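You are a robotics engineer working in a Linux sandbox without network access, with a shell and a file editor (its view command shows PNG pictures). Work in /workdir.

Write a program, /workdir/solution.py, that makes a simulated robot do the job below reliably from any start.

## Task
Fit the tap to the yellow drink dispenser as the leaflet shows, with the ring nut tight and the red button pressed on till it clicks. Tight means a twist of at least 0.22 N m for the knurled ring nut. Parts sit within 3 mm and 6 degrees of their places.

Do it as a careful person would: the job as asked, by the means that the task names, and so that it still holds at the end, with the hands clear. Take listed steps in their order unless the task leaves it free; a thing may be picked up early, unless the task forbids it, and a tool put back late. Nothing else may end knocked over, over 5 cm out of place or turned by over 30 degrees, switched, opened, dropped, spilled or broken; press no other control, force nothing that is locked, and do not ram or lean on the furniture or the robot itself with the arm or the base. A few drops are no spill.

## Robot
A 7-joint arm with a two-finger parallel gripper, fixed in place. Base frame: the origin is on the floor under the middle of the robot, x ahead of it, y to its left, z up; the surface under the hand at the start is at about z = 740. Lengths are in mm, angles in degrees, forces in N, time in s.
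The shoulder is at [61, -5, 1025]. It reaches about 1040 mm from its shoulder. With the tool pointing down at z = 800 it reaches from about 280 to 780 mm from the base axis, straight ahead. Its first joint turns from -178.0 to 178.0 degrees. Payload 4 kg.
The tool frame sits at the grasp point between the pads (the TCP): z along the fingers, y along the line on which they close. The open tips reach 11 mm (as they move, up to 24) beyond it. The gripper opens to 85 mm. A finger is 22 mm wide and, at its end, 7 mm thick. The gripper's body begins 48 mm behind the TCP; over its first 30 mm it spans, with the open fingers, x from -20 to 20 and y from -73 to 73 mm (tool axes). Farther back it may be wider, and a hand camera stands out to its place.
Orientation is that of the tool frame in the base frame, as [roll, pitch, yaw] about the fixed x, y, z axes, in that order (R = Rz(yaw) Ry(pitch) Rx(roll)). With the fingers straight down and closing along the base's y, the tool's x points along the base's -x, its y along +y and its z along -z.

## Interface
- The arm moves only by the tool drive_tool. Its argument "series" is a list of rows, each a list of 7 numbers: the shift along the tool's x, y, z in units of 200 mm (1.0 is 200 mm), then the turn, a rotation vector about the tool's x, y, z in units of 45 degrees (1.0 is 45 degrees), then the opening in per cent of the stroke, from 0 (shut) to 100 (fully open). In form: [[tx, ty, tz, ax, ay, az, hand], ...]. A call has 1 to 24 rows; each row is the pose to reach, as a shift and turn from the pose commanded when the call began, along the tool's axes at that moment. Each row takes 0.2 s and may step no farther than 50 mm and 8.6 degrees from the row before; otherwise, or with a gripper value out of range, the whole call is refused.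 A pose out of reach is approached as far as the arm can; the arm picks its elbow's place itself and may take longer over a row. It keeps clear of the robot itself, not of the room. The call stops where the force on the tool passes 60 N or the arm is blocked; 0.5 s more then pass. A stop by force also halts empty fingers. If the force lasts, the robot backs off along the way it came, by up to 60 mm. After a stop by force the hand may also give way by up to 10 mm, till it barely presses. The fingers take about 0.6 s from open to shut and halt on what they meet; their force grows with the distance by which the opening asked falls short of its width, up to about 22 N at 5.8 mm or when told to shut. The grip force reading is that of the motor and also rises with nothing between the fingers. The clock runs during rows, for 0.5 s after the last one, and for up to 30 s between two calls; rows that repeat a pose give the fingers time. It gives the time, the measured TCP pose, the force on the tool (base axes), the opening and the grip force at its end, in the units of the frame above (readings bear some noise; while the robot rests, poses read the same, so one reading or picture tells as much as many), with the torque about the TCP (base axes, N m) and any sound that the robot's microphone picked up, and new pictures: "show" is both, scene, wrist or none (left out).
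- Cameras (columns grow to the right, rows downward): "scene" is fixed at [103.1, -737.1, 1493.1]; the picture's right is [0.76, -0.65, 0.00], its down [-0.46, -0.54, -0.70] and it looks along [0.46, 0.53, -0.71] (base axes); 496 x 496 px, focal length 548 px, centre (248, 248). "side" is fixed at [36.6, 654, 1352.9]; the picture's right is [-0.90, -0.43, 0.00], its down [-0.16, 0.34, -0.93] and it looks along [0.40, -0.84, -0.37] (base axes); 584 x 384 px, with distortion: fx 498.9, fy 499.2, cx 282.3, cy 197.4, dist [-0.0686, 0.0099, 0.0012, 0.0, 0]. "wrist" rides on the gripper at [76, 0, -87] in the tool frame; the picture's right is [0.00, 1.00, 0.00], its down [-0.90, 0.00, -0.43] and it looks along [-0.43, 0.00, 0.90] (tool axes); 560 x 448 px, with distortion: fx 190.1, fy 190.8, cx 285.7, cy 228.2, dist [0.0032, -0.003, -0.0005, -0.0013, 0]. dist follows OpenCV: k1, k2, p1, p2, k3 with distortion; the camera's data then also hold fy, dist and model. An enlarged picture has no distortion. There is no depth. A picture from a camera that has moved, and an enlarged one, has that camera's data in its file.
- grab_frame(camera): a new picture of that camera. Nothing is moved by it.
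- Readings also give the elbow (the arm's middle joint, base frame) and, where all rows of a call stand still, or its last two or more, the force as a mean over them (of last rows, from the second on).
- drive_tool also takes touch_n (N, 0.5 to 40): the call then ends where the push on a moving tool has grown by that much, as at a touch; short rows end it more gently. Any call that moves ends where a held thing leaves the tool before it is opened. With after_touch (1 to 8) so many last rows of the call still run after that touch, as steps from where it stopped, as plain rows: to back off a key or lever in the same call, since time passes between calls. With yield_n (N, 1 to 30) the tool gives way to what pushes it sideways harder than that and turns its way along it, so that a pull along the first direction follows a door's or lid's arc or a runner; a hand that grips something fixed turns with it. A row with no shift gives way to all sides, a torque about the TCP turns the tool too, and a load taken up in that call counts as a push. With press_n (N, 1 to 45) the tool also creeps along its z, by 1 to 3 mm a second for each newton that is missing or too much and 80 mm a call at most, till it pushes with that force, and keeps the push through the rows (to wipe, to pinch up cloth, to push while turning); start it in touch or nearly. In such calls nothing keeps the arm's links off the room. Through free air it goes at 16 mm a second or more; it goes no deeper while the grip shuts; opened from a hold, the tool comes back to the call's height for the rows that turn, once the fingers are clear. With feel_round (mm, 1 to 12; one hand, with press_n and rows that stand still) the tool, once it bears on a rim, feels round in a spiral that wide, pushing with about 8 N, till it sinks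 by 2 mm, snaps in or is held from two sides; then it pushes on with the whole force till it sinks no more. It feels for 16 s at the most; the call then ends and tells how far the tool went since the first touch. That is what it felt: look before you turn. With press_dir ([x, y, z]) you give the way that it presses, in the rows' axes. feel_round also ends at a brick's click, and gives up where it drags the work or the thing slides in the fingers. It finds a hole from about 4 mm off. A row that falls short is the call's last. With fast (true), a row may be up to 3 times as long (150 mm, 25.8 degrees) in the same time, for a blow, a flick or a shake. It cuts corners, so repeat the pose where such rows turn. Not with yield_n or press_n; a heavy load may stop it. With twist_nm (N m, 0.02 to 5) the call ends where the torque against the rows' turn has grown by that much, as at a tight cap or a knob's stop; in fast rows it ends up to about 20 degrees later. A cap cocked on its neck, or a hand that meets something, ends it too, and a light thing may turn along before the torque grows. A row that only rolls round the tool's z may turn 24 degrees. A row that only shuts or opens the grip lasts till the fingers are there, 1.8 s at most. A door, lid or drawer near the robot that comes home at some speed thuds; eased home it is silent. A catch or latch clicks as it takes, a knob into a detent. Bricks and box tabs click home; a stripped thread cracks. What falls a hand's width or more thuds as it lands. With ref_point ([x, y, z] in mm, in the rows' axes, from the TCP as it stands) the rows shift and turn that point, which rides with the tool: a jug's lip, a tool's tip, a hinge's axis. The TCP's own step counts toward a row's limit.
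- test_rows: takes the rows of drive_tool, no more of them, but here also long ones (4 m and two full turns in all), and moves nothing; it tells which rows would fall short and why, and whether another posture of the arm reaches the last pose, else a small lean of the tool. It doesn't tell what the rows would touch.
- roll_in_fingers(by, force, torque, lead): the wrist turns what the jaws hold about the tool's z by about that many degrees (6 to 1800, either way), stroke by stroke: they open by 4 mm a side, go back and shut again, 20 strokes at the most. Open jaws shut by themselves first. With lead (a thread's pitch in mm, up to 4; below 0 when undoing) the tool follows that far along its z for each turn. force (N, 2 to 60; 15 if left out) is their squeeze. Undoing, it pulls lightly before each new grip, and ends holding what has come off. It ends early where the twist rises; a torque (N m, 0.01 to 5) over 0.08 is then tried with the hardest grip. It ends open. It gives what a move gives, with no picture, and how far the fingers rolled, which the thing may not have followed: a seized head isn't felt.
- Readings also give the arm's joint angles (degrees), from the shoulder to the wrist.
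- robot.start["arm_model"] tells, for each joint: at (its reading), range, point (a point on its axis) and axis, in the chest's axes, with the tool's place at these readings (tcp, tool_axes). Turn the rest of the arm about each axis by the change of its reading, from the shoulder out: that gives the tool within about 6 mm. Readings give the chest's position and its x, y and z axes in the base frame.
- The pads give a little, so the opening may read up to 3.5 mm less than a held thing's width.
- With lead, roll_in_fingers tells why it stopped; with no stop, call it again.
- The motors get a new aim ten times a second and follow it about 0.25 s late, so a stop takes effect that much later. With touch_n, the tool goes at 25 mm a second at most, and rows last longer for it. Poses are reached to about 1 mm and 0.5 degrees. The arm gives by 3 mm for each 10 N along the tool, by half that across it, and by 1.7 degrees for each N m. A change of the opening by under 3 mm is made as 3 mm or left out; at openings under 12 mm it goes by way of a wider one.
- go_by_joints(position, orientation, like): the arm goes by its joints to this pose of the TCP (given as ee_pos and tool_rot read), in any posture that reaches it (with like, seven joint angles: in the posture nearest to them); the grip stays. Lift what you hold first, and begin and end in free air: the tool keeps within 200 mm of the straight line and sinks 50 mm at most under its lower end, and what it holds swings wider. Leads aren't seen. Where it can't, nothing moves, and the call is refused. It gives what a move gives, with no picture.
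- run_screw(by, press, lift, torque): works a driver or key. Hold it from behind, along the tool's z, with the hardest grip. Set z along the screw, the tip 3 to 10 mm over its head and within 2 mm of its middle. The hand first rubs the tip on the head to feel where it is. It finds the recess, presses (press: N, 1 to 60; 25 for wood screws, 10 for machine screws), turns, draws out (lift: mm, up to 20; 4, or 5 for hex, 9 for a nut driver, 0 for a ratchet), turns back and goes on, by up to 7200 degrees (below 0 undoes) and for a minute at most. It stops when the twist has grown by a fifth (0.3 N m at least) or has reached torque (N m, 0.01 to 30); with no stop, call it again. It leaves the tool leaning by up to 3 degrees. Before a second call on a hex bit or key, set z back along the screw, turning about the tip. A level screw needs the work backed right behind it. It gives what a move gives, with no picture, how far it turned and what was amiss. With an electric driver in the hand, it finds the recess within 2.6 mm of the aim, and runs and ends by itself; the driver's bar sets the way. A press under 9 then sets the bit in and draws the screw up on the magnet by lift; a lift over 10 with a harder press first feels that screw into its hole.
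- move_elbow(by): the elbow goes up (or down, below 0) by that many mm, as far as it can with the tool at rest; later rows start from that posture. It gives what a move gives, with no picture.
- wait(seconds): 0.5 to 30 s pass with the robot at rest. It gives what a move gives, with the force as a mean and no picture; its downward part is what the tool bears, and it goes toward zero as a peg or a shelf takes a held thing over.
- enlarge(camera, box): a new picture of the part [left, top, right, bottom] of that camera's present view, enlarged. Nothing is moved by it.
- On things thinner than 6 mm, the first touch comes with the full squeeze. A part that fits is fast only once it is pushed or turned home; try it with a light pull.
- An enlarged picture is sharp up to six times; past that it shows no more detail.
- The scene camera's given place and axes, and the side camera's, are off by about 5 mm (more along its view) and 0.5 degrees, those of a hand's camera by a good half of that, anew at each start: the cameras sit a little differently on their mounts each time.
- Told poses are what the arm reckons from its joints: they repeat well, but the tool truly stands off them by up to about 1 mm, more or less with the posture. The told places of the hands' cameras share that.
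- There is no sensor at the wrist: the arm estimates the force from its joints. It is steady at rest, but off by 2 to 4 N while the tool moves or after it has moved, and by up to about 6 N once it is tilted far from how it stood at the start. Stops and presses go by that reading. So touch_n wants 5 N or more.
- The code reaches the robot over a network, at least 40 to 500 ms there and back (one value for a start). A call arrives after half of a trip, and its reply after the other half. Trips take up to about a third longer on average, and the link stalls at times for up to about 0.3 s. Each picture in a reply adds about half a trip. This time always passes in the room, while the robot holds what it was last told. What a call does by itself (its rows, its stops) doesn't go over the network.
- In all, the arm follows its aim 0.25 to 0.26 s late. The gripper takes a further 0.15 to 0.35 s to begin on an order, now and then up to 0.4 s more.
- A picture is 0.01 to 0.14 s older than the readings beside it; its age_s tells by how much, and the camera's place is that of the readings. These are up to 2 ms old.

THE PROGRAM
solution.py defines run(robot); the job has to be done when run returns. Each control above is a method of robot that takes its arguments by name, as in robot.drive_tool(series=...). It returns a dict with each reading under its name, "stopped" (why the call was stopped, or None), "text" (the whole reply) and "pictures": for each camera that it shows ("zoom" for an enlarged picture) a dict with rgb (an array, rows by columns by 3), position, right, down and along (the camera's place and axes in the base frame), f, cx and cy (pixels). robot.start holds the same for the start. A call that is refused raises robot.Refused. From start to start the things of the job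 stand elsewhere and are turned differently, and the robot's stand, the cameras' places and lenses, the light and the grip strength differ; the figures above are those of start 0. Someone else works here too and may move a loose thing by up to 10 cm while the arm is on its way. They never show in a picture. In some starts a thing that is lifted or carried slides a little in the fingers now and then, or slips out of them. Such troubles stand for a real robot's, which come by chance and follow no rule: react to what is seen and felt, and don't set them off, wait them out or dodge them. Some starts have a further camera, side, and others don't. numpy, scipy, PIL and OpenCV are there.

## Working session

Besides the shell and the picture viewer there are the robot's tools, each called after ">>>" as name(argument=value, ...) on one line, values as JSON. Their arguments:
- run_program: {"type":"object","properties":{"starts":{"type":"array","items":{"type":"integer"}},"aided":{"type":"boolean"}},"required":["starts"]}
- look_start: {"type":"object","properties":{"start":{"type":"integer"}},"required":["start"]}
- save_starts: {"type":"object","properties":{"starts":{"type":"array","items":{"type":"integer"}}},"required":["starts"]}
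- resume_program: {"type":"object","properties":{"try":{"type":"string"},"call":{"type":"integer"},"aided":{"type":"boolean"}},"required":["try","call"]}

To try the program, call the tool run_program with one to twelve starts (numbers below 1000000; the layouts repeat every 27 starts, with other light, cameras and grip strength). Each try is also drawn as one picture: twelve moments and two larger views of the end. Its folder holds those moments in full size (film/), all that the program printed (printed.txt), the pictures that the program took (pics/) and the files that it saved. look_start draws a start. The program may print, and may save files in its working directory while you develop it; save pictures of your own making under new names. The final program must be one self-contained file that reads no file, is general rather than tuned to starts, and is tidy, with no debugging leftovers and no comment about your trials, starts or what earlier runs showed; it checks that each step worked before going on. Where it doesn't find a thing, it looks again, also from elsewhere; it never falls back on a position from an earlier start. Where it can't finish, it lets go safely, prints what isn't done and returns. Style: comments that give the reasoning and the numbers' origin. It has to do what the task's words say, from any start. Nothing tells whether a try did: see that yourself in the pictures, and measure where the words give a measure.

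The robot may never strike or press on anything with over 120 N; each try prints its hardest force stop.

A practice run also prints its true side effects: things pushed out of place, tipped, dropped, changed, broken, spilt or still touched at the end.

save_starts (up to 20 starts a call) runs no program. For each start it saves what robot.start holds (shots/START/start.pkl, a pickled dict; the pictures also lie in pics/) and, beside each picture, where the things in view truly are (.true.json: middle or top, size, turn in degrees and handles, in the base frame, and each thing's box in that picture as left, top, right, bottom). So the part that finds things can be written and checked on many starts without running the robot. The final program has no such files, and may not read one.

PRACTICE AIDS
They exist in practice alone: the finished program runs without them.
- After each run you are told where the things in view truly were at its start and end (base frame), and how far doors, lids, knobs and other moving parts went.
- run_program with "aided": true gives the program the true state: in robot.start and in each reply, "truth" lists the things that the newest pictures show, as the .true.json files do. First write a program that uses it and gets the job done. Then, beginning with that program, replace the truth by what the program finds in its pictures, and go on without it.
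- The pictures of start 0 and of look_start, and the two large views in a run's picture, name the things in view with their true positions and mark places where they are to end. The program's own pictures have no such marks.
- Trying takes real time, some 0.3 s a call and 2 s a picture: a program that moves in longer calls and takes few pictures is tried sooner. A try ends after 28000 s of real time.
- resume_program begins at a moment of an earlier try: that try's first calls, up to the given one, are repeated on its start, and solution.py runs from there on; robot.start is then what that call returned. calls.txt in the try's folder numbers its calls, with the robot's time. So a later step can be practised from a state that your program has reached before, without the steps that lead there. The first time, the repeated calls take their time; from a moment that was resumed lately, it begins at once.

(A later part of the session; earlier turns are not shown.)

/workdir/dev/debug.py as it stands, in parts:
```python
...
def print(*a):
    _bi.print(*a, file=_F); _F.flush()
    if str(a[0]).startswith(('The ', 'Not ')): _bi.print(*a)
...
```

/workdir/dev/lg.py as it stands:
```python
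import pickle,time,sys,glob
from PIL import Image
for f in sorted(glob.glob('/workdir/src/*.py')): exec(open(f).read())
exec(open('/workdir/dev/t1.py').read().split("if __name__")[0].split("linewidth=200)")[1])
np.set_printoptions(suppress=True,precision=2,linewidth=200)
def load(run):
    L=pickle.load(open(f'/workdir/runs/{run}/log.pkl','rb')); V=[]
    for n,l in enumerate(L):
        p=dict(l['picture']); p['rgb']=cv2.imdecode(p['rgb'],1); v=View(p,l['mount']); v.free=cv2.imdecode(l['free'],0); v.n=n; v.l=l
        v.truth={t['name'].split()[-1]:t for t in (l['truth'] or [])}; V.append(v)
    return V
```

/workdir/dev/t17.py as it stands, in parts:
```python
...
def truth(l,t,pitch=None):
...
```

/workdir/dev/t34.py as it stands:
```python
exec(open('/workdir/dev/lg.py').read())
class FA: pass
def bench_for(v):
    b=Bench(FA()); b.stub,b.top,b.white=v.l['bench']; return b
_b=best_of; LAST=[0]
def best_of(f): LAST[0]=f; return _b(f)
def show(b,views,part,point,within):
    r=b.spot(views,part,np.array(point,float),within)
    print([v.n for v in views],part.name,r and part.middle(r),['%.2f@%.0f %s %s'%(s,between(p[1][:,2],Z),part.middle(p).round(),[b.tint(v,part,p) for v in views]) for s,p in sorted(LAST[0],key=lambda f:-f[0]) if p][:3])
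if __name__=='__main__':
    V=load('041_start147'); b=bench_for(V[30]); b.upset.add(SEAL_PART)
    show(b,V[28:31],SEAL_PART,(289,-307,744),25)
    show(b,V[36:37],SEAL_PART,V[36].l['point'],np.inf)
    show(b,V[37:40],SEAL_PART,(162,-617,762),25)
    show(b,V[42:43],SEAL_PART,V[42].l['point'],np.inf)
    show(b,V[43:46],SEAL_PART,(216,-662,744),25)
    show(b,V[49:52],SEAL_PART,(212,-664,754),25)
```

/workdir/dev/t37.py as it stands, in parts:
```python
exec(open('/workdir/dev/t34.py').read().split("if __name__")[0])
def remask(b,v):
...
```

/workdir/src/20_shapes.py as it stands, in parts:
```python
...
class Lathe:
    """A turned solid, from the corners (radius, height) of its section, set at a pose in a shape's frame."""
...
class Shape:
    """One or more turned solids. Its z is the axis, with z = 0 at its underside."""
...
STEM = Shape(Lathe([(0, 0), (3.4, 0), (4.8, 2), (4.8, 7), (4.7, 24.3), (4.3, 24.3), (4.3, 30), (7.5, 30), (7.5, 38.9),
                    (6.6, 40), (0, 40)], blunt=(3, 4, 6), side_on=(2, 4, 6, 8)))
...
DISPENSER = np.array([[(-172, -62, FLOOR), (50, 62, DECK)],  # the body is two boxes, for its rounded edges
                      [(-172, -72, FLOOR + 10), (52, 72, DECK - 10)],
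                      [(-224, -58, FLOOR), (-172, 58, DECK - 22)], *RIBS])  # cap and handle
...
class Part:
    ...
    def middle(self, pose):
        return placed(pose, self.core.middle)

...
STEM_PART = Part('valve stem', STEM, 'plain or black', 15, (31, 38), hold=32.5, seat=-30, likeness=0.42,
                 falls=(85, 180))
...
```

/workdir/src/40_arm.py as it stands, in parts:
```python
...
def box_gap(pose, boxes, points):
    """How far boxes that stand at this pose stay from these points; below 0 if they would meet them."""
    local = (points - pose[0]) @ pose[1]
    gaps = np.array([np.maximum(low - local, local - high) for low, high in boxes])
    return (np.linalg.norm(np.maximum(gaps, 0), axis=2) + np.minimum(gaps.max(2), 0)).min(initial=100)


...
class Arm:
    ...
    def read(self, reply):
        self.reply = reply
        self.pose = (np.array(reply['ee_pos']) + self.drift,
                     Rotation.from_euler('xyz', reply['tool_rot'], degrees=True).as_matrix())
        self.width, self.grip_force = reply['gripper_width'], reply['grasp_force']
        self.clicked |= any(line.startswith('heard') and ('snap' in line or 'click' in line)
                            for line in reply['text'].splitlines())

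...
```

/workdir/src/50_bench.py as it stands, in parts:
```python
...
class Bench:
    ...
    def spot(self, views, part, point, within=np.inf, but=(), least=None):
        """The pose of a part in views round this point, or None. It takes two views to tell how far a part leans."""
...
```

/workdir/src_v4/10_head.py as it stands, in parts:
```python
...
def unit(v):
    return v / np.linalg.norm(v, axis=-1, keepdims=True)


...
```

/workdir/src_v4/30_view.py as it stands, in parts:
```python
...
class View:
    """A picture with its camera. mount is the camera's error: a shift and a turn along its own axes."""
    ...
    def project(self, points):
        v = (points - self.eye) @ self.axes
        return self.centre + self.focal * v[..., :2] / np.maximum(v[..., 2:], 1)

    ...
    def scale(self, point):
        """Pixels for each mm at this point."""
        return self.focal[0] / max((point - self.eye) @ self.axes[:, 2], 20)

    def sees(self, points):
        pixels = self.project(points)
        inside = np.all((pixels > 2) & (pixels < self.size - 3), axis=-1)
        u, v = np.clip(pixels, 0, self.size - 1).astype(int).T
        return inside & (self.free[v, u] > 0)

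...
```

```bash
cd /workdir; grep -n "DROP\|< confirm\|< choose_drag\|< choose_grasp\|Not fin\|< take\|< inspect\|< place" runs/043_start146/trace.txt | awk '/DROP/{n++} n>=4' | head -60 | cut -c1-200
```

```text
767:  DROP WALL([100, -52, -193] t85)
768:  < place False
810:  < confirm False
822:  < confirm True [ 411.43 -305.18  741.82] axis [-0.03  1.    0.09]
825:  < choose_grasp [ 410.68 -275.88  764.73] polar [-50.34  19.48  16.15] pitch 110
838:  < choose_grasp [ 410.56 -276.09  767.71] polar [-49.37  19.2   16.48] pitch 110
854:  < inspect True [36.06 -0.62  7.66] axis [-0.94 -0.    0.34] x [ 0.34 -0.    0.94] n 4
855:  < take True
858:  < place False
879:  < confirm False
895:  < confirm False
902:  < confirm False
915:  < confirm False
922:  < confirm False
945:  < confirm False
954:  < confirm False
963:  < confirm True [ 486.71 -254.11  743.42] axis [-0.44 -0.89  0.13]
966:  < choose_grasp [ 466.34 -295.03  765.27] polar [99.53 41.95  7.04] pitch 40
979:  < choose_grasp [ 466.65 -294.95  766.45] polar [101.28  41.72   8.32] pitch 40
995:  < inspect True [18.85  0.12 47.54] axis [-0.65 -0.   -0.76] x [-0.76 -0.    0.65] n 4
996:  < take True
999:  < place False
1018:  < confirm False
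1027:  < confirm True [ 303.27 -110.66  743.  ] axis [ 0.75 -0.65  0.1 ]
1030:  < choose_grasp None
1034:  < choose_drag [ 317.24 -121.51  781.53] [306.89 -82.87 781.53] [-120.3    25.91   -2.13]
1056:  < confirm True [ 303.08 -110.91  743.34] axis [ 0.75 -0.65  0.11]
1059:  < choose_grasp None
1063:  < choose_drag [ 317.1  -121.68  782.27] [ 306.75 -160.32  782.27] [-120.3    25.91   -2.11]
1108:  < confirm False
1115:  < confirm False
1122:  < confirm False
1136:  < confirm False
1153:  < confirm True [ 302.86 -115.69  743.07] axis [ 0.7  -0.7   0.11]
1156:  < choose_grasp None
1160:  < choose_drag [ 313.05 -133.01  781.31] [293.05 -98.37 781.31] [-119.06   38.97   -1.53]
1182:  < confirm True [ 302.83 -115.19  743.02] axis [ 0.75 -0.66  0.11]
1185:  < choose_grasp None
1189:  < choose_drag [ 313.81 -131.55  781.49] [ 324.16 -170.19  781.49] [-119.06   38.96   -1.76]
1215:  < confirm False
1231:  < confirm False
1240:  < confirm False
1247:  < confirm False
1256:  < confirm False
1267:  < confirm False
1292:  < confirm True [ 309.31 -134.52  743.41] axis [ 0.81 -0.58  0.1 ]
1295:  < choose_grasp None
1299:  < choose_drag [ 322.06 -149.55  781.46] [ 311.7  -110.91  781.46] [-119.1    39.     -0.18]
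1320:  < confirm False
1331:  < confirm False
1353:  < confirm False
1362:  < confirm False
1385:  < confirm False
1395:  < confirm False
1404:  < confirm True [ 310.35 -133.16  743.01] axis [ 0.83 -0.54  0.11]
1407:  < choose_grasp None
1411:  < choose_drag [ 323.46 -147.42  781.47] [ 288.82 -127.42  781.47] [-119.11   39.     -0.51]
1436:  < confirm False
1453:  < confirm False
1465:  < confirm False
```

```bash
cd /workdir && for r in 139 148; do grep -n "DROP\|< confirm\|< choose_drag\|< choose_grasp\|Not fin\|< take\|< inspect\|< place" runs/043_start$r/trace.txt | awk '/DROP/{n++} n>=4' | head -50 | cut -c1-200; echo; done;  grep -n "DROP\|< confirm\|< choose_drag\|< choose_grasp\|Not fin\|< take\|< inspect\|< place" runs/043_start141/trace.txt | awk '/DROP/{n++} n>=2' | head -50 | cut -c1-200
```

```text
1003:  DROP WALL([-23, 106, -192] t85)
1004:  < place False
1046:  < confirm False
1058:  < confirm True [ 436.76 -441.94  742.05] axis [ 0.38 -0.92  0.09]
1061:  < choose_grasp None
1065:  < choose_drag [ 444.27 -456.67  779.57] [ 444.27 -416.67  779.57] [ 59.78 -19.89  16.74]
1089:  < confirm True [ 437.15 -442.23  741.5 ] axis [ 0.39 -0.92  0.08]
1092:  < choose_grasp None
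1096:  < choose_drag [ 444.86 -456.88  778.74] [ 464.86 -422.24  778.74] [ 59.78 -19.88  16.75]
1118:  < confirm True [ 440.61 -439.92  741.61] axis [ 0.43 -0.9   0.09]
1121:  < choose_grasp None
1125:  < choose_drag [ 449.87 -461.39  779.45] [ 460.23 -500.03  779.45] [ 60.16 -25.59   4.61]
1146:  < confirm True [ 445.21 -462.36  744.73] axis [ 0.61 -0.79  0.09]
1149:  < choose_grasp None
1153:  < choose_drag [ 456.   -479.37  782.71] [ 445.65 -440.73  782.71] [ 90.18 -20.04  16.56]
1175:  < confirm True [ 445.34 -462.33  744.73] axis [ 0.61 -0.79  0.09]
1178:  < choose_grasp None
1182:  < choose_drag [ 458.23 -481.4   782.56] [ 468.59 -442.77  782.56] [ 60.15 -25.64   4.34]
1204:  < confirm False
1211:  < confirm False
1236:  < confirm False
1248:  < confirm False
1274:  < confirm True [ 454.07 -449.81  744.73] axis [ 0.87 -0.49  0.09]
1277:  < choose_grasp [ 484.2  -466.97  765.07] polar [18.08  0.   -0.  ] pitch 85
1297:  < confirm False
1306:  < confirm False
1317:  < confirm False
1324:  < confirm False
1346:  < confirm False
1355:  < confirm False
1381:  < confirm False
1392:  < confirm False
1402:  < confirm False
1409:  < confirm False
1427:  < confirm False
1438:  < confirm False
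1457:  < confirm False
1467:  < confirm False
1513:  < confirm False
1531:  < confirm False
1538:  < confirm False
1551:  < confirm False
1560:  < confirm False
1591:  < confirm False
1602:  < confirm False
1609:  < confirm False
1627:  < confirm False
1636:  < confirm False
1646:  < confirm False
1664:  < confirm False

861:  DROP WALL([-38, -102, -193] t85)
862:  < place False
905:  < confirm False
916:  < confirm True [ 260.41 -269.51  739.75] axis [-0.76  0.63  0.14]
919:  < choose_grasp None
923:  < choose_drag [ 244.14 -246.21  776.3 ] [ 233.79 -207.57  776.3 ] [-151.    -35.85  -15.34]
947:  < confirm False
976:  < confirm False
985:  < confirm False
994:  < confirm False
1014:  < confirm False
1031:  < confirm False
1051:  < confirm False
1060:  < confirm False
1121:  < confirm False
1137:  < confirm True [ 256.44 -259.28  742.02] axis [-0.76  0.64  0.1 ]
1140:  < choose_grasp None
1144:  < choose_drag [ 242.89 -234.7   777.93] [ 204.25 -245.06  777.93] [ 58.38 -48.2  -19.51]
1168:  < confirm True [ 218.24 -268.29  742.49] axis [-0.39  0.92  0.1 ]
1171:  < choose_grasp None
1175:  < choose_drag [ 217.54 -239.48  778.04] [ 178.91 -249.84  778.04] [-152.3   -51.91    3.06]
1215:  < confirm False
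1226:  < confirm False
1255:  < confirm False
1262:  < confirm False
1273:  < confirm False
1290:  < confirm False
1301:  < confirm False
1320:Not finished: the valve stem is not to be seen. Still to be fitted: valve stem, button.

226:  DROP WALL([-24, 102, -189] t0)
227:  < place False
279:  < confirm True [ 577.9  -269.85  739.77] axis [0. 0. 1.]
282:  < choose_grasp None
286:  < choose_drag [ 585.24 -272.38  787.08] [ 619.89 -292.38  787.08] [-30.11  23.08  11.97]
308:  < confirm True [ 577.53 -269.34  739.77] axis [0. 0. 1.]
311:  < choose_grasp None
315:  < choose_drag [ 584.96 -278.67  784.57] [ 613.24 -306.95  784.57] [30.47 22.96 12.19]
337:  < confirm True [ 571.98 -263.88  739.77] axis [0. 0. 1.]
340:  < choose_grasp None
345:  < choose_drag None
347:  < choose_drag None
348:Not finished: the hand cannot get at the spout. Still to be fitted: spout, ring nut, valve stem, button.
```

```bash
cd /workdir && sed -n 279,345p runs/043_start141/trace.txt | cut -c1-230; echo; sed -n 1058,1120p runs/043_start139/trace.txt | cut -c1-230
```

```text
  < confirm True [ 577.9  -269.85  739.77] axis [0. 0. 1.]
  < search True [ 577.9  -269.85  739.77] axis [0. 0. 1.]
  > choose_grasp spout #141
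  < choose_grasp None
  > drag spout #141
      #142 drive 9 458.1 [607.4, -330.8, 1039.9] [179.9, -0.1, -63.1] F [-0.3, 1.8, 0.3] Tz -0.03 w 85.2 0.1 j7 -27.8
  > choose_drag spout #143
  < choose_drag [ 585.24 -272.38  787.08] [ 619.89 -292.38  787.08] [-30.11  23.08  11.97]
  > hover spout #143
      #144 drive 7 466.3 [585.0, -271.9, 1028.1] [-164.7, 20.0, -54.7] F [0.0, -2.6, -2.2] Tz 0.05 w 0.0 21.1 j7 -23.3
      #145 drive 20 473.1 [584.9, -272.4, 872.6] [-165.3, 21.6, -54.9] F [1.2, -1.6, -1.9] Tz 0.1 w 0.0 21.5 j7 -13.6
      #146 drive 5 475.1 [584.8, -272.6, 841.7] [-165.3, 21.6, -54.9] F [0.9, -3.0, -0.5] Tz 0.11 w 0.0 21.2 j7 -12.2
  < hover True
      #147 drive 20 479.7 [584.7, -272.9, 785.2] [-165.3, 21.5, -54.9] F [-1.2, -1.9, 0.5] Tz 0.01 w 0.0 21.5 j7 -9.9
      #148 drive 6 480.8 [584.7, -273.0, 785.3] [-165.3, 21.6, -54.9] F [0.3, -2.8, 0.5] Tz 0.14 w 0.0 21.2 j7 -9.9 stopped in row 3: the force on the tool changed by as much as was asked; the commanded pose now lies on the ro
      #149 drive 2 481.8 [584.2, -272.7, 785.1] [-165.2, 21.5, -54.9] F [0.2, -2.6, 2.4] Tz 0.07 w 0.0 21.4 j7 -9.8
      #150 drive 15 485.4 [618.7, -291.6, 782.6] [-165.3, 21.7, -54.4] F [2.0, -1.7, 0.5] Tz 0.11 w 0.0 21.7 j7 -14.4
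      #151 drive 3 486.5 [618.6, -291.7, 798.4] [-165.2, 21.7, -54.4] F [1.4, -2.1, -1.0] Tz 0.06 w 0.0 21.2 j7 -15.0
  < drag False
  < pick False
  > pick spout #151
  > search spout  #151
      #152 drive 11 489.3 [612.0, -321.9, 1039.2] [179.9, 0.3, -54.5] F [0.6, -2.3, -1.2] Tz 0.03 w 85.2 0.1 j7 -20.4
    spot [49] spout 0.89@0[ 578 -269  750] 0.79@20[ 576 -269  754] 0.68@40[ 575 -268  758]
  > confirm spout  #153
      #154 drive 10 516.2 [556.2, -335.8, 1039.7] [-180.0, -0.1, -107.5] F [0.6, -1.8, -1.3] Tz 0.04 w 85.2 0.0 j7 -64.7
      #156 drive 9 518.7 [608.3, -329.4, 1039.5] [179.8, -0.1, -62.8] F [-0.1, -0.9, -1.1] Tz 0.02 w 85.2 0.0 j7 -27.8
      #158 drive 9 521.2 [632.4, -283.9, 1039.5] [179.8, 0.0, -17.7] F [1.0, -4.0, -0.7] Tz 0.01 w 85.2 0.1 j7 11.3
    spot [50, 51, 52] spout 0.84@0[ 578 -269  750] 0.72@1[ 577 -269  748] 0.63@1[ 577 -269  748]
  < confirm True [ 577.53 -269.34  739.77] axis [0. 0. 1.]
  < search True [ 577.53 -269.34  739.77] axis [0. 0. 1.]
  > choose_grasp spout #159
  < choose_grasp None
  > drag spout #159
      #160 drive 9 553.6 [606.9, -330.1, 1039.2] [179.8, 0.0, -62.6] F [0.1, -1.4, -1.1] Tz 0.09 w 85.2 0.1 j7 -27.6
  > choose_drag spout #161
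  < choose_drag [ 584.96 -278.67  784.57] [ 613.24 -306.95  784.57] [30.47 22.96 12.19]
  > hover spout #161
      #162 drive 12 563.9 [584.9, -277.8, 1027.3] [-155.2, -2.7, 2.0] F [2.4, -3.0, -2.0] Tz 0.07 w 0.0 23.0 j7 34.9
      #163 drive 20 570.7 [584.1, -277.1, 870.0] [-154.1, -1.2, 2.3] F [-0.6, -1.7, 1.2] Tz -0.01 w 0.0 23.3 j7 44.0
      #164 drive 5 572.7 [584.4, -277.3, 839.3] [-154.1, -1.2, 2.3] F [0.5, -3.0, -0.9] Tz 0.06 w 0.0 23.4 j7 45.3
  < hover True
      #165 drive 20 577.3 [584.0, -277.6, 782.9] [-154.1, -1.3, 2.3] F [-0.6, -1.4, 1.2] Tz -0.01 w 0.0 23.4 j7 47.4
      #166 drive 6 578.5 [584.6, -277.9, 782.8] [-154.1, -1.2, 2.3] F [0.7, -2.6, -0.2] Tz -0.04 w 0.0 23.3 j7 47.3 stopped in row 3: the force on the tool changed by as much as was asked; the commanded pose now lies on the ro
      #167 drive 2 579.4 [584.3, -277.7, 782.8] [-154.1, -1.3, 2.4] F [0.1, -1.3, 2.7] Tz -0.06 w 0.0 23.4 j7 47.4
      #168 drive 15 583.0 [612.3, -306.1, 780.2] [-153.8, -0.8, 2.3] F [0.5, -1.0, 0.9] Tz 0.0 w 0.0 23.6 j7 43.7
      #169 drive 3 584.1 [612.4, -306.2, 795.8] [-153.9, -0.9, 2.3] F [1.6, -1.8, -1.4] Tz 0.17 w 0.0 23.8 j7 43.2
  < drag False
  < pick False
  > pick spout #169
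  > search spout  #169
      #170 drive 16 587.9 [605.9, -333.6, 1039.6] [179.8, 0.0, -58.1] F [0.2, -1.4, -1.6] Tz 0.05 w 85.2 0.1 j7 -23.0
    spot [54] spout 0.85@0[ 572 -264  750] 0.69@20[ 571 -265  754] 0.60@40[ 571 -264  764]
  > confirm spout  #171
      #172 drive 10 614.5 [548.8, -329.7, 1040.2] [179.8, -0.1, -109.3] F [1.2, -1.4, -1.0] Tz -0.04 w 85.2 0.1 j7 -66.6
      #174 drive 9 617.0 [602.5, -326.7, 1039.8] [179.9, 0.2, -64.1] F [0.0, -0.3, -1.5] Tz -0.07 w 85.2 0.0 j7 -28.9
      #176 drive 9 619.4 [632.9, -284.1, 1039.5] [179.9, 0.2, -19.2] F [1.5, -1.9, -1.5] Tz 0.05 w 85.2 0.1 j7 9.4
    spot [55, 56, 57] spout 0.81@0[ 572 -264  750] 0.70@1[ 572 -263  748] 0.54@23[ 570 -260  748]
  < confirm True [ 571.98 -263.88  739.77] axis [0. 0. 1.]
  < search True [ 571.98 -263.88  739.77] axis [0. 0. 1.]
  > choose_grasp spout #177
  < choose_grasp None
  > drag spout #177
      #178 drive 9 651.9 [602.2, -326.7, 1040.0] [179.9, 0.2, -64.2] F [1.5, -0.9, -1.7] Tz -0.05 w 85.2 0.0 j7 -29.1
    spot [58] valve stem 0.25@0[ 560 -288  768]
  > choose_drag spout #179
  < choose_drag None

  < confirm True [ 436.76 -441.94  742.05] axis [ 0.38 -0.92  0.09]
  < search True [ 436.76 -441.94  742.05] axis [ 0.38 -0.92  0.09]
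  > choose_grasp valve stem #571
  < choose_grasp None
  > drag valve stem #571
      #572 drive 9 1750.1 [493.9, -470.2, 1039.1] [180.0, 0.2, -21.7] F [0.2, 1.1, -0.1] Tz -0.06 w 85.1 0.0 j7 36.9
  > choose_drag valve stem #573
  < choose_drag [ 444.27 -456.67  779.57] [ 444.27 -416.67  779.57] [ 59.78 -19.89  16.74]
  > hover valve stem #573
      #574 drive 8 1758.2 [443.7, -456.0, 1027.7] [178.3, 22.4, 9.7] F [-0.1, 0.4, -1.3] Tz 0.01 w 0.0 23.1 j7 69.9
      #575 drive 20 1765.2 [444.1, -456.0, 872.1] [-176.4, 24.8, 10.7] F [0.0, 0.9, -0.2] Tz 0.07 w 0.0 23.5 j7 68.8
      #576 drive 6 1767.7 [443.2, -456.2, 833.5] [-175.2, 25.7, 11.1] F [-0.3, 1.2, 0.3] Tz -0.07 w 0.0 22.5 j7 68.4
  < hover True
      #577 drive 20 1772.5 [443.8, -456.1, 777.2] [-175.2, 25.7, 11.1] F [-0.2, 2.0, 4.4] Tz 0.04 w 0.0 22.2 j7 67.3
      #578 drive 4 1773.8 [444.8, -455.3, 777.1] [-175.1, 25.7, 11.1] F [-1.4, 1.5, 1.0] Tz 0.12 w 0.0 23.1 j7 67.0 stopped in row 3: the force on the tool changed by as much as was asked; the commanded pose now lies on the ro
      #579 drive 2 1774.9 [444.7, -455.6, 777.0] [-175.3, 25.6, 11.1] F [-1.0, 1.3, 2.9] Tz 0.08 w 0.0 23.0 j7 67.1
      #580 drive 15 1778.7 [442.8, -416.6, 774.7] [-175.2, 25.7, 11.1] F [-0.5, -0.5, -0.8] Tz -0.06 w 0.0 23.2 j7 67.3
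      #581 drive 3 1780.1 [443.3, -417.0, 789.9] [-175.2, 25.7, 11.0] F [0.1, 1.5, 0.1] Tz -0.06 w 0.0 23.0 j7 67.4
  < drag False
  < pick False
  > pick valve stem #581
  > search valve stem  #581
      #582 drive 12 1783.2 [512.1, -424.5, 1040.7] [179.9, -0.2, -3.2] F [-0.5, 0.0, 0.8] Tz 0.03 w 85.1 0.1 j7 54.5
    spot [143] valve stem 0.40@85[ 447 -460  746] 0.39@0[ 466 -467  768] 0.28@180[ 453 -470  768]
      #584 drive 5 1791.1 [535.1, -427.9, 1039.8] [179.8, 0.0, -16.2] F [-0.2, 0.6, 0.2] Tz 0.05 w 85.1 0.1 j7 37.1
    spot [144] valve stem 0.45@0[ 466 -469  768] 0.44@85[ 447 -460  746] 0.40@180[ 517 -625  760]
  > confirm valve stem  #585
      #586 drive 10 1799.5 [462.3, -496.3, 1039.8] [179.9, 0.0, -67.0] F [0.1, 1.4, -0.8] Tz 0.08 w 85.1 0.0 j7 -3.7
      #588 drive 9 1802.4 [499.9, -463.4, 1039.2] [179.8, 0.0, -21.9] F [-0.3, 1.0, -0.6] Tz 0.09 w 85.1 0.0 j7 36.5
      #590 drive 9 1805.4 [525.6, -438.4, 1039.5] [179.8, 0.0, 23.0] F [0.5, -0.2, 0.0] Tz 0.04 w 85.1 0.1 j7 76.7
    spot [145, 146, 147] valve stem 0.43@85[ 445 -461  743] 0.41@85[ 445 -461  746] 0.26@180[ 449 -472  760]
  < confirm True [ 437.15 -442.23  741.5 ] axis [ 0.39 -0.92  0.08]
  < search True [ 437.15 -442.23  741.5 ] axis [ 0.39 -0.92  0.08]
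  > choose_grasp valve stem #591
  < choose_grasp None
  > drag valve stem #591
      #592 drive 9 1821.7 [493.2, -470.2, 1039.5] [179.9, 0.1, -21.9] F [0.7, 0.5, 0.0] Tz 0.07 w 85.1 0.0 j7 36.8
  > choose_drag valve stem #593
  < choose_drag [ 444.86 -456.88  778.74] [ 464.86 -422.24  778.74] [ 59.78 -19.88  16.75]
  > hover valve stem #593
      #594 drive 8 1830.0 [443.2, -456.6, 1027.9] [178.2, 22.0, 9.5] F [-1.1, 0.4, 0.1] Tz -0.07 w 0.0 25.1 j7 69.6
      #595 drive 20 1837.0 [443.6, -456.6, 872.3] [-176.8, 25.0, 10.7] F [0.4, 0.5, -0.7] Tz -0.02 w 0.0 24.7 j7 69.6
      #596 drive 6 1839.5 [443.1, -456.7, 832.8] [-175.2, 25.6, 10.9] F [0.1, 0.6, -0.2] Tz -0.01 w 0.0 24.8 j7 68.3
  < hover True
      #597 drive 20 1844.3 [443.5, -457.2, 777.1] [-175.2, 25.6, 10.9] F [-1.6, 1.4, 4.9] Tz -0.06 w 0.0 24.8 j7 67.1
      #598 drive 4 1845.6 [443.5, -456.8, 777.2] [-175.1, 25.6, 10.9] F [-1.1, 0.9, 0.9] Tz -0.09 w 0.0 25.4 j7 67.7 stopped in row 3: the force on the tool changed by as much as was asked; the commanded pose now lies on the ro
      #599 drive 2 1846.7 [443.6, -457.0, 777.1] [-175.2, 25.6, 10.9] F [-1.4, 1.3, 3.0] Tz -0.08 w 0.0 24.9 j7 67.6
      #600 drive 15 1850.5 [464.7, -421.9, 775.0] [-175.2, 25.6, 10.9] F [0.1, 0.6, -0.5] Tz 0.03 w 0.0 25.1 j7 65.0
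      #601 drive 3 1851.8 [464.5, -421.8, 789.6] [-175.2, 25.6, 10.9] F [-0.4, 0.7, -0.7] Tz -0.07 w 0.0 25.0 j7 65.2
  < drag False
  < pick False
  > pick valve stem #601
  > search valve stem  #601
      #602 drive 12 1855.0 [533.3, -429.3, 1040.4] [179.7, -0.1, -4.9] F [0.3, 0.7, -0.7] Tz 0.03 w 85.1 0.1 j7 48.2
    spot [149] valve stem 0.43@85[ 450 -458  746] 0.41@0[ 470 -466  768]
  > confirm valve stem  #603
      #604 drive 11 1863.9 [460.6, -497.5, 1040.1] [-179.9, -0.1, -64.8] F [0.3, 1.2, 0.8] Tz 0.02 w 85.1 0.1 j7 -1.5
      #606 drive 9 1866.9 [499.6, -463.4, 1039.4] [-179.9, -0.1, -19.9] F [0.2, -0.1, 0.8] Tz 0.11 w 85.1 0.1 j7 38.3
      #608 drive 9 1869.8 [513.5, -426.4, 1039.1] [179.7, 0.1, 25.2] F [-1.2, -0.3, -0.1] Tz -0.01 w 85.1 0.1 j7 81.9
    spot [150, 151, 152] valve stem 0.45@85[ 449 -458  743] 0.42@85[ 449 -459  746] 0.27@180[ 454 -469  760]
  < confirm True [ 440.61 -439.92  741.61] axis [ 0.43 -0.9   0.09]
  < search True [ 440.61 -439.92  741.61] axis [ 0.43 -0.9   0.09]
  > choose_grasp valve stem #609
```

```bash
cd /workdir && cat > dev/t39.py <<'EOF'
exec(open('/workdir/dev/t34.py').read().split("if __name__")[0])
ims=[]
for run,first in (('043_start139',172),('043_start148',205)):
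    V=load(run); n=0
    for v in V[first:]:
        t=v.truth.get('stem')
        if not t: continue
        c=np.array(t['centre'],float)
        if not v.sees(c[None])[0] or np.linalg.norm(v.l['point']-c)>260: continue
        s=v.scale(c); k=3.0/s; u=v.project(c)
        M=np.array([[k,0,110-k*u[0]],[0,k,110-k*u[1]]])
        im=v.rgb.astype(np.uint8).copy(); im[cv2.Canny(v.free*255,50,100)>0]=(255,0,255)
        im=cv2.warpAffine(im,M,(220,220),flags=cv2.INTER_CUBIC)
        cv2.putText(im,'%s %d s%.1f'%(run[-3:],v.n,s),(2,12),0,.42,(255,255,0),1); ims.append(im); n+=1
        if n==16: break
ims+=[ims[0]*0]*(-len(ims)%8)
Image.fromarray(np.vstack([np.hstack(ims[i:i+8]) for i in range(0,len(ims),8)])).save('pics/w3.png')
EOF
python dev/t39.py; sed -n 1274,1345p runs/043_start139/trace.txt | grep -v "#.* drive" | cut -c1-200;  sed -n 1175,1320p runs/043_start148/trace.txt | grep "spot" | cut -c1-200
```

```text
  < confirm True [ 454.07 -449.81  744.73] axis [ 0.87 -0.49  0.09]
  < search True [ 454.07 -449.81  744.73] axis [ 0.87 -0.49  0.09]
  > choose_grasp valve stem #729
  < choose_grasp [ 484.2  -466.97  765.07] polar [18.08  0.   -0.  ] pitch 85
  > hover valve stem #729
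  < hover True
    fit 198 stem 0.41 [ 453.4  -449.8   744.76] tilt 85.0 yaw -29.8
    fit 198 stem 0.23 [ 456.84 -451.15  752.76] tilt 85.0 yaw -29.9
    fit 198 stem 0.25 [ 458.44 -452.68  744.76] tilt 85.0 yaw -37.3
    fit 198 stem 0.21 [ 463.11 -454.83  752.76] tilt 85.0 yaw -38.7
  < pick False
  > pick valve stem #734
  > search valve stem  #734
    spot [199] valve stem 0.44@85[ 472 -459  746] 0.36@180[ 490 -467  760] 0.32@0[ 526 -601  760]
  > confirm valve stem  #736
    spot [200, 201, 202] valve stem 0.39@85[ 471 -460  746] 0.38@84[ 471 -459  745] 0.25@177[ 485 -466  759]
  < confirm False
    spot [199] valve stem 0.32@0[ 526 -601  760] 0.29@180[ 521 -600  760] 0.28@85[ 462 -469  754]
    spot [203] valve stem 0.47@0[ 498 -465  768] 0.37@180[ 519 -621  768] 0.35@85[ 503 -634  746]
  > confirm valve stem  #744
    spot [204, 205, 206] valve stem 0.40@85[ 471 -460  746] 0.36@84[ 471 -459  744] 0.23@174[ 484 -468  761]
  < confirm False
    spot [203] valve stem 0.37@180[ 519 -621  768] 0.35@85[ 503 -634  746] 0.32@0[ 522 -614  760]
    spot [207] valve stem 0.39@0[ 481 -619  760] 0.33@180[ 538 -607  768] 0.25@85[ 441 -669  754]
    spot [208] valve stem 0.45@180[ 272 -554  904] 0.44@85[ 393 -624  890] 0.41@0[ 330 -374  904]
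  > confirm valve stem  #754
  < confirm False
    spot [208] valve stem 0.44@85[ 393 -624  890] 0.41@0[ 330 -374  904]
  > confirm valve stem  #761
    spot [212, 213, 214] valve stem 0.11@0[ 387 -644  904] 0.07@85[ 397 -648  890] 0.03@79[ 397 -649  888]
  < confirm False
    spot [208] valve stem 0.41@0[ 330 -374  904] 0.34@85[ 378 -688  890]
    spot [215] valve stem 0.41@180[ 459 -447  768] 0.30@85[ 458 -466  746] 0.29@0[ 327 -160  768]
    spot [216] valve stem 0.34@0[ 171 -315  768] 0.30@180[ 174 -308  768]
    spot [217] valve stem 0.27@0[ 317 -398  904] 0.24@180[ 240 -352  904]
    spot [218] valve stem 0.31@180[ 735 -198  768] 0.29@0[ 734 -202  768]
    spot [219] valve stem 0.38@0[ 165 -672  760] 0.35@180[ 165 -675  768]
    spot [220] valve stem 0.44@180[437 -25 768] 0.39@0[547   0 760] 0.23@85[ 313 -166  746]
  > confirm valve stem  #782
    spot [221, 222, 223] valve stem 0.17@180[446 -13 760] 0.16@178[446 -12 761] 0.12@0[416 -25 760]
    spot [205] valve stem 0.37@0[  87 -230  760] 0.30@180[  89 -228  768] 0.27@85[ 161 -155  747]
    spot [207] valve stem 0.32@0[ 367 -319  904] 0.29@85[ 362 -321  891]
    spot [208] valve stem 0.38@0[ 113 -580  760] 0.30@85[ -54 -396  755]
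    spot [209] valve stem 0.34@85[ 365 -318  891] 0.28@180[ 368 -330  904]
    spot [210] valve stem 0.37@0[ 225 -235  760] 0.29@180[ 480 -320  768]
    spot [211] valve stem 0.34@0[-107 -334  768] 0.31@180[-233 -321  760] 0.25@85[-189 -488  755]
    spot [213] valve stem 0.49@180[ 349 -714  760] 0.35@0[ 390 -649  760] 0.31@85[ 449 -557  747]
    spot [214, 215, 216] valve stem 0.30@0[ 347 -707  768] 0.20@176[ 346 -708  771] 0.20@180[ 346 -709  768]
    spot [213] valve stem 0.35@0[ 390 -649  760] 0.33@180[ 452 -531  760] 0.31@85[ 449 -557  747]
    spot [217] valve stem 0.39@180[ 123 -591  768] 0.35@0[ 121 -592  768]
    spot [218] valve stem 0.43@0[ 552 -466  768] 0.34@180[ 591 -498  768] 0.32@85[ 539 -453  747]
    spot [219, 220, 221] valve stem 0.14@0[ 564 -459  768] 0.11@174[ 563 -458  774] 0.08@85[ 560 -442  747]
    spot [218] valve stem 0.38@0[ 481 -567  768] 0.34@180[ 591 -498  768] 0.32@85[ 539 -453  747]
    spot [222] valve stem 0.39@0[-215 -414  760] 0.36@180[-225 -454  760] 0.29@85[-157 -390  747]
    spot [224] valve stem 0.37@0[551 152 760] 0.33@180[524 114 768] 0.29@85[509 112 755]
    spot [225] valve stem 0.21@85[ 519 -453  755]
    spot [226] valve stem 0.37@180[-224 -581  760] 0.33@0[-227 -585  760] 0.28@85[-215 -589  747]
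    spot [227] valve stem 0.37@180[ 822 -206  760] 0.31@85[ 824 -209  747]
    spot [228] valve stem 0.35@85[ 190 -255  755] 0.30@0[  69 -189  760] 0.24@180[ 100 -240  768]
    spot [230] valve stem 0.48@85[ 391 -450  891] 0.46@180[ 173 -433  904]
    spot [230] valve stem 0.46@180[ 173 -433  904] 0.34@85[ 412 -352  891]
    spot [230] valve stem 0.34@85[ 412 -352  891]
    spot [237] valve stem 0.28@180[ 117 -582  768] 0.26@0[ -28 -347  760] 0.23@85[   0 -352  747]
    spot [238] valve stem 0.45@180[ 237 -491  904] 0.33@85[ 231 -498  891]
    spot [238] valve stem 0.26@85[ 332 -330  891]
    spot [242] valve stem 0.31@0[ 391 -241  768] 0.27@85[ 504 -451  747]
    spot [243] valve stem 0.32@0[-159 -514  760] 0.32@180[ -69 -352  768] 0.28@85[ -58 -365  755]
    spot [244] valve stem 0.32@85[626  -3 747] 0.24@180[602   3 760]
    spot [245] valve stem 0.44@0[ 400 -637  768] 0.35@180[ 340 -727  760]
    spot [246, 247, 248] valve stem 0.23@0[ 389 -648  768] 0.19@178[ 388 -649  803] 0.14@85[ 410 -646  747]
    spot [245] valve stem 0.39@0[ 375 -663  768] 0.35@180[ 340 -727  760]
    spot [249] valve stem 0.41@0[ 127 -589  760] 0.32@180[ 129 -589  768]
    spot [250] valve stem 0.45@0[ 541 -485  760] 0.42@180[ 536 -487  760] 0.29@85[ 503 -642  755]
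    spot [251, 252, 253] valve stem 0.14@85[ 518 -484  755] 0.12@83[ 518 -484  752] 0.10@0[ 548 -470  768]
    spot [250] valve stem 0.31@180[ 468 -581  768] 0.31@0[ 490 -557  768] 0.29@85[ 503 -642  755]
    spot [254] valve stem 0.32@0[-196 -306  768] 0.29@180[-236 -214  760] 0.25@85[-213 -315  755]
    spot [255] valve stem 0.36@0[ 116 -588  760] 0.31@180[ 116 -591  768]
    spot [256] valve stem 0.37@180[354  64 760] 0.33@0[380 125 768] 0.20@85[365 150 755]
    spot [257] valve stem 0.31@85[ 459 -325  755] 0.27@180[ 474 -337  760]
    spot [258] valve stem 0.34@0[-252 -561  760] 0.29@85[-236 -572  747] 0.28@180[-308 -525  760]
    spot [259] valve stem 0.36@0[661 -35 760] 0.31@85[ 847 -231  755] 0.26@180[656 -14 760]
```

View /workdir/pics/w3.png

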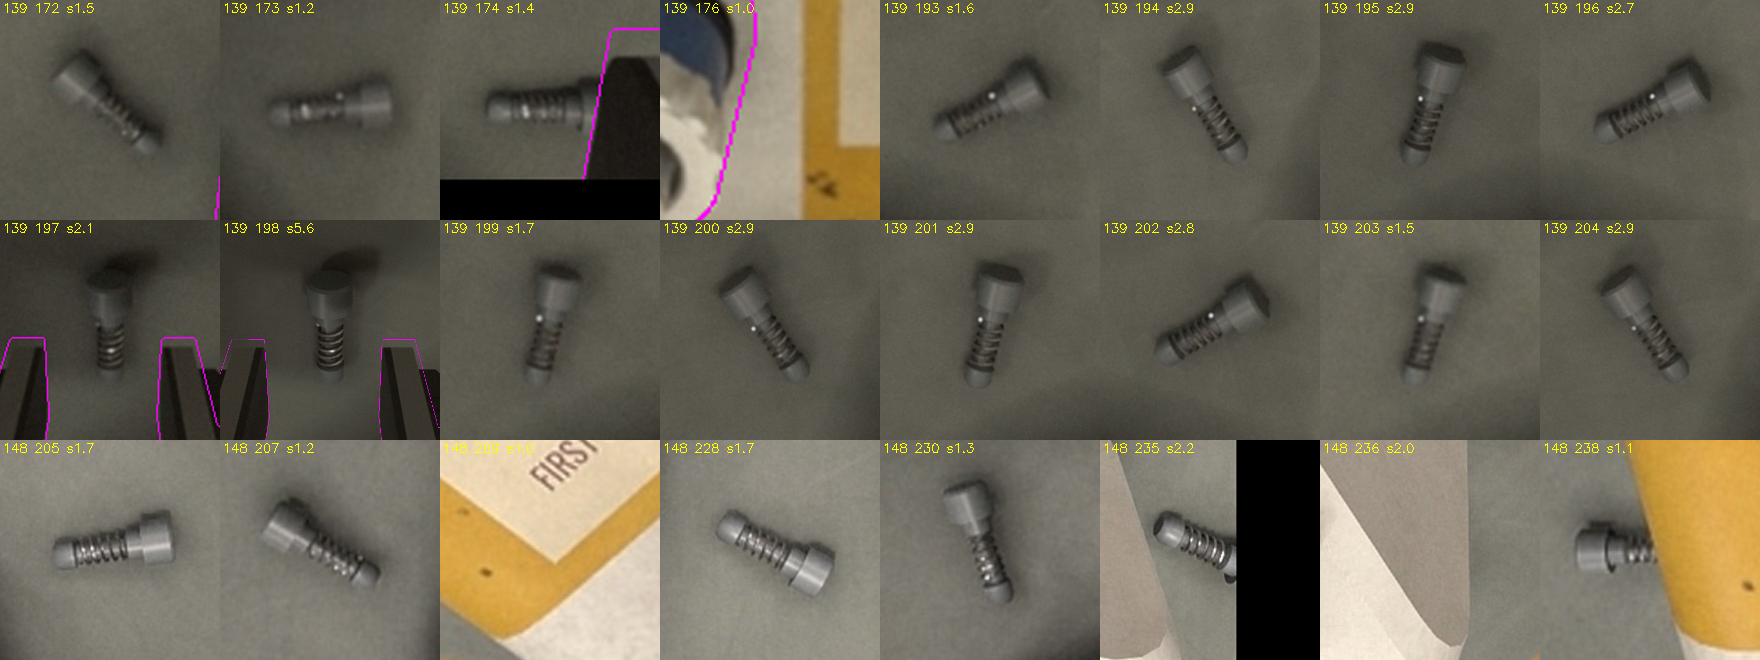

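```bash
cd /workdir && cat dev/stemset.py | head -30; cat > dev/t40.py <<'EOF'
exec(open('/workdir/dev/t34.py').read().split("if __name__")[0])
import os
S=[]
for run in sorted(os.listdir('runs')):
    if not os.path.exists(f'runs/{run}/log.pkl') or run[:3]<'030': continue
    L=pickle.load(open(f'runs/{run}/log.pkl','rb'))
    if not isinstance(L,list) or 'bench' not in L[0]: continue
    got=[]
    for n,l in enumerate(L):
        t=[t for t in (l['truth'] or []) if t['name'].endswith('stem')]
        if not t or not 75<t[0].get('tilt',0)<105 or l['width']<70 and np.linalg.norm(l['pose'][0]-t[0]['centre'])<45: continue
        p=dict(l['picture']); p['rgb']=cv2.imdecode(p['rgb'],1); v=View(p,l['mount']); v.free=cv2.imdecode(l['free'],0)
        c=np.array(t[0]['centre'],float)
        if not v.sees(c+np.array([(22,0,0),(-22,0,0),(0,22,0),(0,-22,0)])).all(): continue
        if (c[2]>800)!=(l['point'][2]>800): continue
        # line of sight past the dispenser
        ray=c+unit(v.eye-c)*np.arange(10,300,5)[:,None]
        if box_gap(l['bench'][0],DISPENSER,ray)<3: continue
        got.append((run,n,l,t[0],v.scale(c)))
    seen={}
    for g in got:
        key=(tuple(np.round(np.array(g[3]['centre'])/30)),g[4]>2.3,g[4]>4)
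        seen.setdefault(key,[]).append(g)
    take=[g for k in seen for g in seen[k][:3]][:24]
    if take: print(run,len(got),len(take),take[0][3])
    S+=take
pickle.dump(S,open('dev/lyingset.pkl','wb')); print(len(S))
EOF
python dev/t40.py
```

```text
exec(open('dev/lg.py').read())
import os
out=[]
for f in sorted(glob.glob('runs/0*/log.pkl')):
    run=f.split('/')[1]
    try: L=pickle.load(open(f,'rb'))
    except Exception as e: continue
    for n,l in enumerate(L):
        T={t['name'].split()[-1]:t for t in (l.get('truth') or [])}
        if 'stem' not in T or not 13<l['width']<16.5: continue
        p=l['pose']; c=placed(inverse(p),np.array(T['stem']['centre']))
        if np.linalg.norm(c)>50 or np.linalg.norm(placed(inverse(p),l['point']))>50: continue
        out.append((run,n,l,T['stem']))
pickle.dump(out,open('dev/stemset.pkl','wb')); print(len(out))
for run,n,l,t in out:
    p=l['pose']; print(run,n,placed(inverse(p),np.array(t['centre'])).round(1),t['tilt'],'tool %.1f'%np.degrees(np.arcsin(p[1][2,0])), t['foot_top_z'])
035_start112 7 7 {'name': 'valve stem', 'centre': [37.0, -691.0, 747.0], 'size': [15.0, 15.0, 40.0], 'yaw': 101.0, 'tilt': 85, 'foot_top_z': [735.0, 758.0]}
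043_start139 75 19 {'name': 'valve stem', 'centre': [444.0, -461.0, 747.0], 'size': [15.0, 15.0, 40.0], 'yaw': -152.0, 'tilt': 85, 'foot_top_z': [734.0, 759.0]}
043_start146 150 24 {'name': 'valve stem', 'centre': [410.0, -286.0, 747.0], 'size': [15.0, 15.0, 40.0], 'yaw': 0.0, 'tilt': 85, 'foot_top_z': [735.0, 758.0]}
043_start148 20 17 {'name': 'valve stem', 'centre': [246.0, -258.0, 747.0], 'size': [15.0, 15.0, 40.0], 'yaw': -128.0, 'tilt': 85, 'foot_top_z': [734.0, 759.0]}
67
```

```bash
cd /workdir && for r in runs/035_* runs/032_* runs/041_*; do echo $r $(grep -h "DROP(\|WALL(" $r/printed.txt | cut -d'|' -f1-6 | cut -c1-700); done
```

```text
runs/035_start111 pick DROP(z971 [287, -472, 920] t14) place! on_stub retake place! set_down pick! ok pick DROP(z973 [278, -483, 905] t0) place! on_stub | pick DROP(z974 [287, -472, 926] t0) place! on_stub on_stub drive_home | pick DROP(z1004 [287, -472, 930] t0) place! on_stub | pick DROP(z998 [323, -439, 895] t0) place! on_stub! ok
runs/035_start112 pick DROP(z979 [275, -472, 882] t23) place! on_stub! ok pick DROP(z985 [319, -418, 894] t180) place! on_stub! ok pick DROP(z861 [83, -766, 747] t0) place! ok pick place! pick place! DROP(z1020 [37, -691, 747] t85) set_down pick place! set_down pick place! set_down ok pick DROP(z988 [341, -499, 945] t0) place! on_stub on_stub drive_home |
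runs/035_start113 pick DROP(z864 [106, -589, 752] t0) place! ok pick DROP(z978 [319, -492, 894] t180) place! on_stub! ok pick DROP(z861 [11, -733, 747] t0) place! ok pick DROP(z1007 [342, -546, 904] t0) place! on_stub! ok pick DROP(z999 [282, -598, 895] t0) place! on_stub! ok
runs/035_start114 pick DROP(z864 [392, -383, 752] t0) place! ok pick DROP(z980 [421, -185, 894] t0) place! on_stub! ok pick DROP(z971 [386, -222, 926] t0) place! on_stub on_stub drive_home | pick DROP(z1000 [386, -222, 930] t0) place! on_stub | pick DROP(z996 [694, -322, 754] t90) place! pick place! set_down pick place! set_down ok
runs/035_start115 pick DROP(z973 [244, -458, 890] t6) place! on_stub! ok pick DROP(z985 [253, -421, 894] t0) place! on_stub! ok pick DROP(z976 [254, -445, 902] t90) place! on_stub! pick place! set_down pick! ok pick DROP(z891 [-11, -694, 760] t0) place! ok pick DROP(z989 [235, -488, 945] t0) place! on_stub on_stub drive_home |
runs/035_start116 pick DROP(z864 [134, -554, 752] t0) place! ok pick DROP(z974 [251, -392, 905] t0) place! on_stub | pick! pick DROP(z981 [63, -728, 747] t180) place! pick place on_stub retake place! set_down pick place! set_down ok pick DROP(z1000 [263, -401, 930] t0) place! on_stub | pick DROP(z998 [312, -439, 895] t0) place! on_stub! pick place! on_stub! ok
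runs/035_start117 pick DROP(z970 [517, -128, 891] t0) place! on_stub | pick DROP(z969 [526, -139, 905] t0) place! on_stub | pick DROP(z901 [392, -470, 747] t0) place! ok pick DROP(z1006 [498, -105, 904] t0) place! on_stub! ok pick DROP(z991 [493, -101, 898] t90) place! on_stub! pick place! set_down ok
runs/035_start118 pick DROP(z980 [103, -523, 752] t0) place! ok pick DROP(z970 [331, -563, 905] t0) place! on_stub | pick DROP(z978 [279, -505, 891] t0) place! on_stub! ok pick DROP(z1014 [274, -518, 904] t0) place! on_stub! ok pick DROP(z992 [290, -502, 895] t0) place! on_stub! ok
runs/032_start56
runs/032_start58
runs/032_start60
runs/032_start61
runs/032_start62
runs/032_start63
runs/032_start64
runs/032_start65
runs/032_start66
runs/032_start67
runs/032_start68
runs/032_start84
runs/041_start135 pick WALL([25, -107, -196] t180) place! on_stub! ok pick WALL([-37, -79, -186] t80) place! on_stub! pick! on_stub!
runs/041_start136 pick WALL([-37, 159, -196] t0) place! ok pick WALL([-67, 107, -190] t0) place! on_stub! ok pick WALL([-274, 452, -193] t0) place! pick place! ok pick WALL([77, -28, -180] t0) place! on_stub! pick! pick place! set_down ok pick WALL([-48, -101, -189] t0) place! on_stub! ok
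runs/041_start137 pick WALL([-50, -96, -195] t0) place! on_stub! ok pick WALL([85, -44, -186] t6) place! on_stub! pick place! set_down ok pick WALL([19, -97, -192] t0) place! on_stub! ok pick WALL([25, -103, -179] t0) place! on_stub! ok pick WALL([78, -28, -188] t0) place! on_stub! ok
runs/041_start138 pick WALL([79, -3, -196] t0) place! on_stub! ok pick WALL([230, -81, -190] t180) place! on_stub! ok pick WALL([-57, -103, -193] t180) place! on_stub!
runs/041_start141 pick WALL([-14, -96, -195] t0) place! on_stub!
runs/041_start143 pick WALL([-17, -99, -196] t0) place! on_stub! ok pick WALL([326, -134, -790] t0) place! on_stub! pick! on_stub!
runs/041_start147 pick WALL([87, -9, -196] t180) place! on_stub! pick! pick! pick! pick! pick! pick! pick! pick! pick! pick! pick! pick! pick! pick! set_down pick!
runs/041_start148 pick! pick WALL([-4, 90, -196] t180) place! on_stub! ok pick WALL([-144, -263, -930] t180) place! on_stub! pick! on_stub!
```

```bash
cd /workdir && cat > dev/t41.py <<'EOF'
import sys
exec(open('/workdir/dev/t34.py').read().split("if __name__")[0])
from multiprocessing import Pool
S=pickle.load(open('dev/lyingset.pkl','rb'))
def mk(l,n):
    p=dict(l['picture']); p['rgb']=cv2.imdecode(p['rgb'],1); v=View(p,l['mount']); v.free=cv2.imdecode(l['free'],0); v.n=n; v.l=l; return v
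def variant(k):
    if k==0: return STEM
    hs={1:np.arange(9,23.1,2),2:np.arange(9,23.1,3.5),3:np.arange(9,23.1,1.4)}[k]
    r=4.8
    c=[(0,0),(3.4,0),(4.8,2),(4.8,7)]+[(4.8-0.002*(i+1),h) for i,h in enumerate(hs)]+[(4.7,24.3),(4.3,24.3),(4.3,30),(7.5,30),(7.5,38.9),(6.6,40),(0,40)]
    m=len(hs)
    return Shape(Lathe(c,blunt=(3,*range(4,4+m),4+m,6+m),side_on=(2,4+m,6+m,8+m)))
def one(a):
    k,i=a; run,n,l,t,s=S[i]; v=mk(l,n); b=bench_for(v); sh=variant(k)
    STEM_PART.shape=STEM_PART.core=sh; b.upset.add(STEM_PART); c=np.array(t['centre'],float)
    b.spot([v],STEM_PART,c,6,least=0.01); near=[(sc,p) for sc,p in LAST[0] if p and abs(p[1][2,2])<0.5]
    s1=max([f[0] for f in near],default=0)
    s2=s3=0
    if s<2.3:
        b.spot([v],STEM_PART,l['point'],least=0.01)
        s2=max([sc for sc,p in LAST[0] if p and np.linalg.norm(STEM_PART.middle(p)-c)<8 and abs(p[1][2,2])<0.5],default=0)
        s3=max([sc for sc,p in LAST[0] if p and np.linalg.norm(STEM_PART.middle(p)-c)>30],default=0)
    return s,s1,s2,s3
if __name__=='__main__':
    with Pool(2) as P:
        for k in map(int,sys.argv[1:]):
            t=time.time(); R=np.array(P.map(one,[(k,i) for i in range(len(S))])); far=R[:,0]<2.3
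            print('variant',k,'%.0f s'%(time.time()-t))
            print('  close true',np.sort(R[~far,1])); print('  far true',np.sort(R[far,1])); print('  far found',np.sort(R[far,2])); print('  far false',np.sort(R[far,3])); print('  wins',np.mean(R[far,2]>np.maximum(R[far,3],0.42)),flush=True)
EOF
export OMP_NUM_THREADS=1 OPENBLAS_NUM_THREADS=1; timeout 570 python dev/t41.py 0 1
```

```text
variant 0 150 s
  close true [0.37 0.39 0.41 0.43 0.43 0.44 0.44 0.44 0.44 0.45 0.45 0.45 0.46 0.46 0.48 0.48 0.49 0.49 0.49 0.49 0.49 0.51 0.53 0.53 0.53 0.54 0.54 0.55 0.56 0.56 0.56 0.56 0.57 0.58 0.6  0.62 0.63]
  far true [0.   0.34 0.37 0.37 0.39 0.4  0.4  0.42 0.42 0.43 0.43 0.43 0.43 0.43 0.44 0.45 0.45 0.45 0.45 0.46 0.46 0.47 0.49 0.5  0.5  0.5  0.51 0.52 0.57 0.65]
  far found [0.   0.   0.   0.   0.   0.   0.37 0.39 0.4  0.42 0.42 0.42 0.43 0.43 0.43 0.44 0.45 0.45 0.45 0.45 0.45 0.46 0.46 0.47 0.49 0.5  0.5  0.5  0.5  0.65]
  far false [0.   0.   0.   0.   0.   0.   0.   0.   0.   0.   0.19 0.25 0.26 0.3  0.32 0.33 0.34 0.35 0.35 0.36 0.36 0.37 0.37 0.38 0.39 0.39 0.4  0.43 0.44 0.45]
  wins 0.6
variant 1 140 s
  close true [0.   0.   0.   0.   0.   0.   0.   0.   0.   0.   0.   0.   0.   0.   0.   0.   0.   0.   0.   0.   0.   0.   0.   0.   0.   0.   0.   0.11 0.27 0.28 0.32 0.32 0.33 0.36 0.39 0.4  0.43]
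  far true [0.   0.   0.   0.   0.   0.   0.   0.   0.   0.   0.   0.   0.   0.   0.   0.   0.   0.   0.   0.   0.   0.   0.   0.   0.   0.   0.   0.28 0.43 0.51]
  far found [0.   0.   0.   0.   0.   0.   0.   0.   0.   0.   0.   0.   0.   0.   0.   0.   0.   0.   0.   0.   0.   0.   0.   0.   0.   0.   0.   0.   0.   0.19]
  far false [0.   0.   0.   0.   0.   0.11 0.19 0.21 0.23 0.25 0.25 0.3  0.3  0.32 0.33 0.34 0.34 0.35 0.35 0.36 0.36 0.37 0.37 0.38 0.39 0.39 0.4  0.43 0.44 0.45]
  wins 0.0
```

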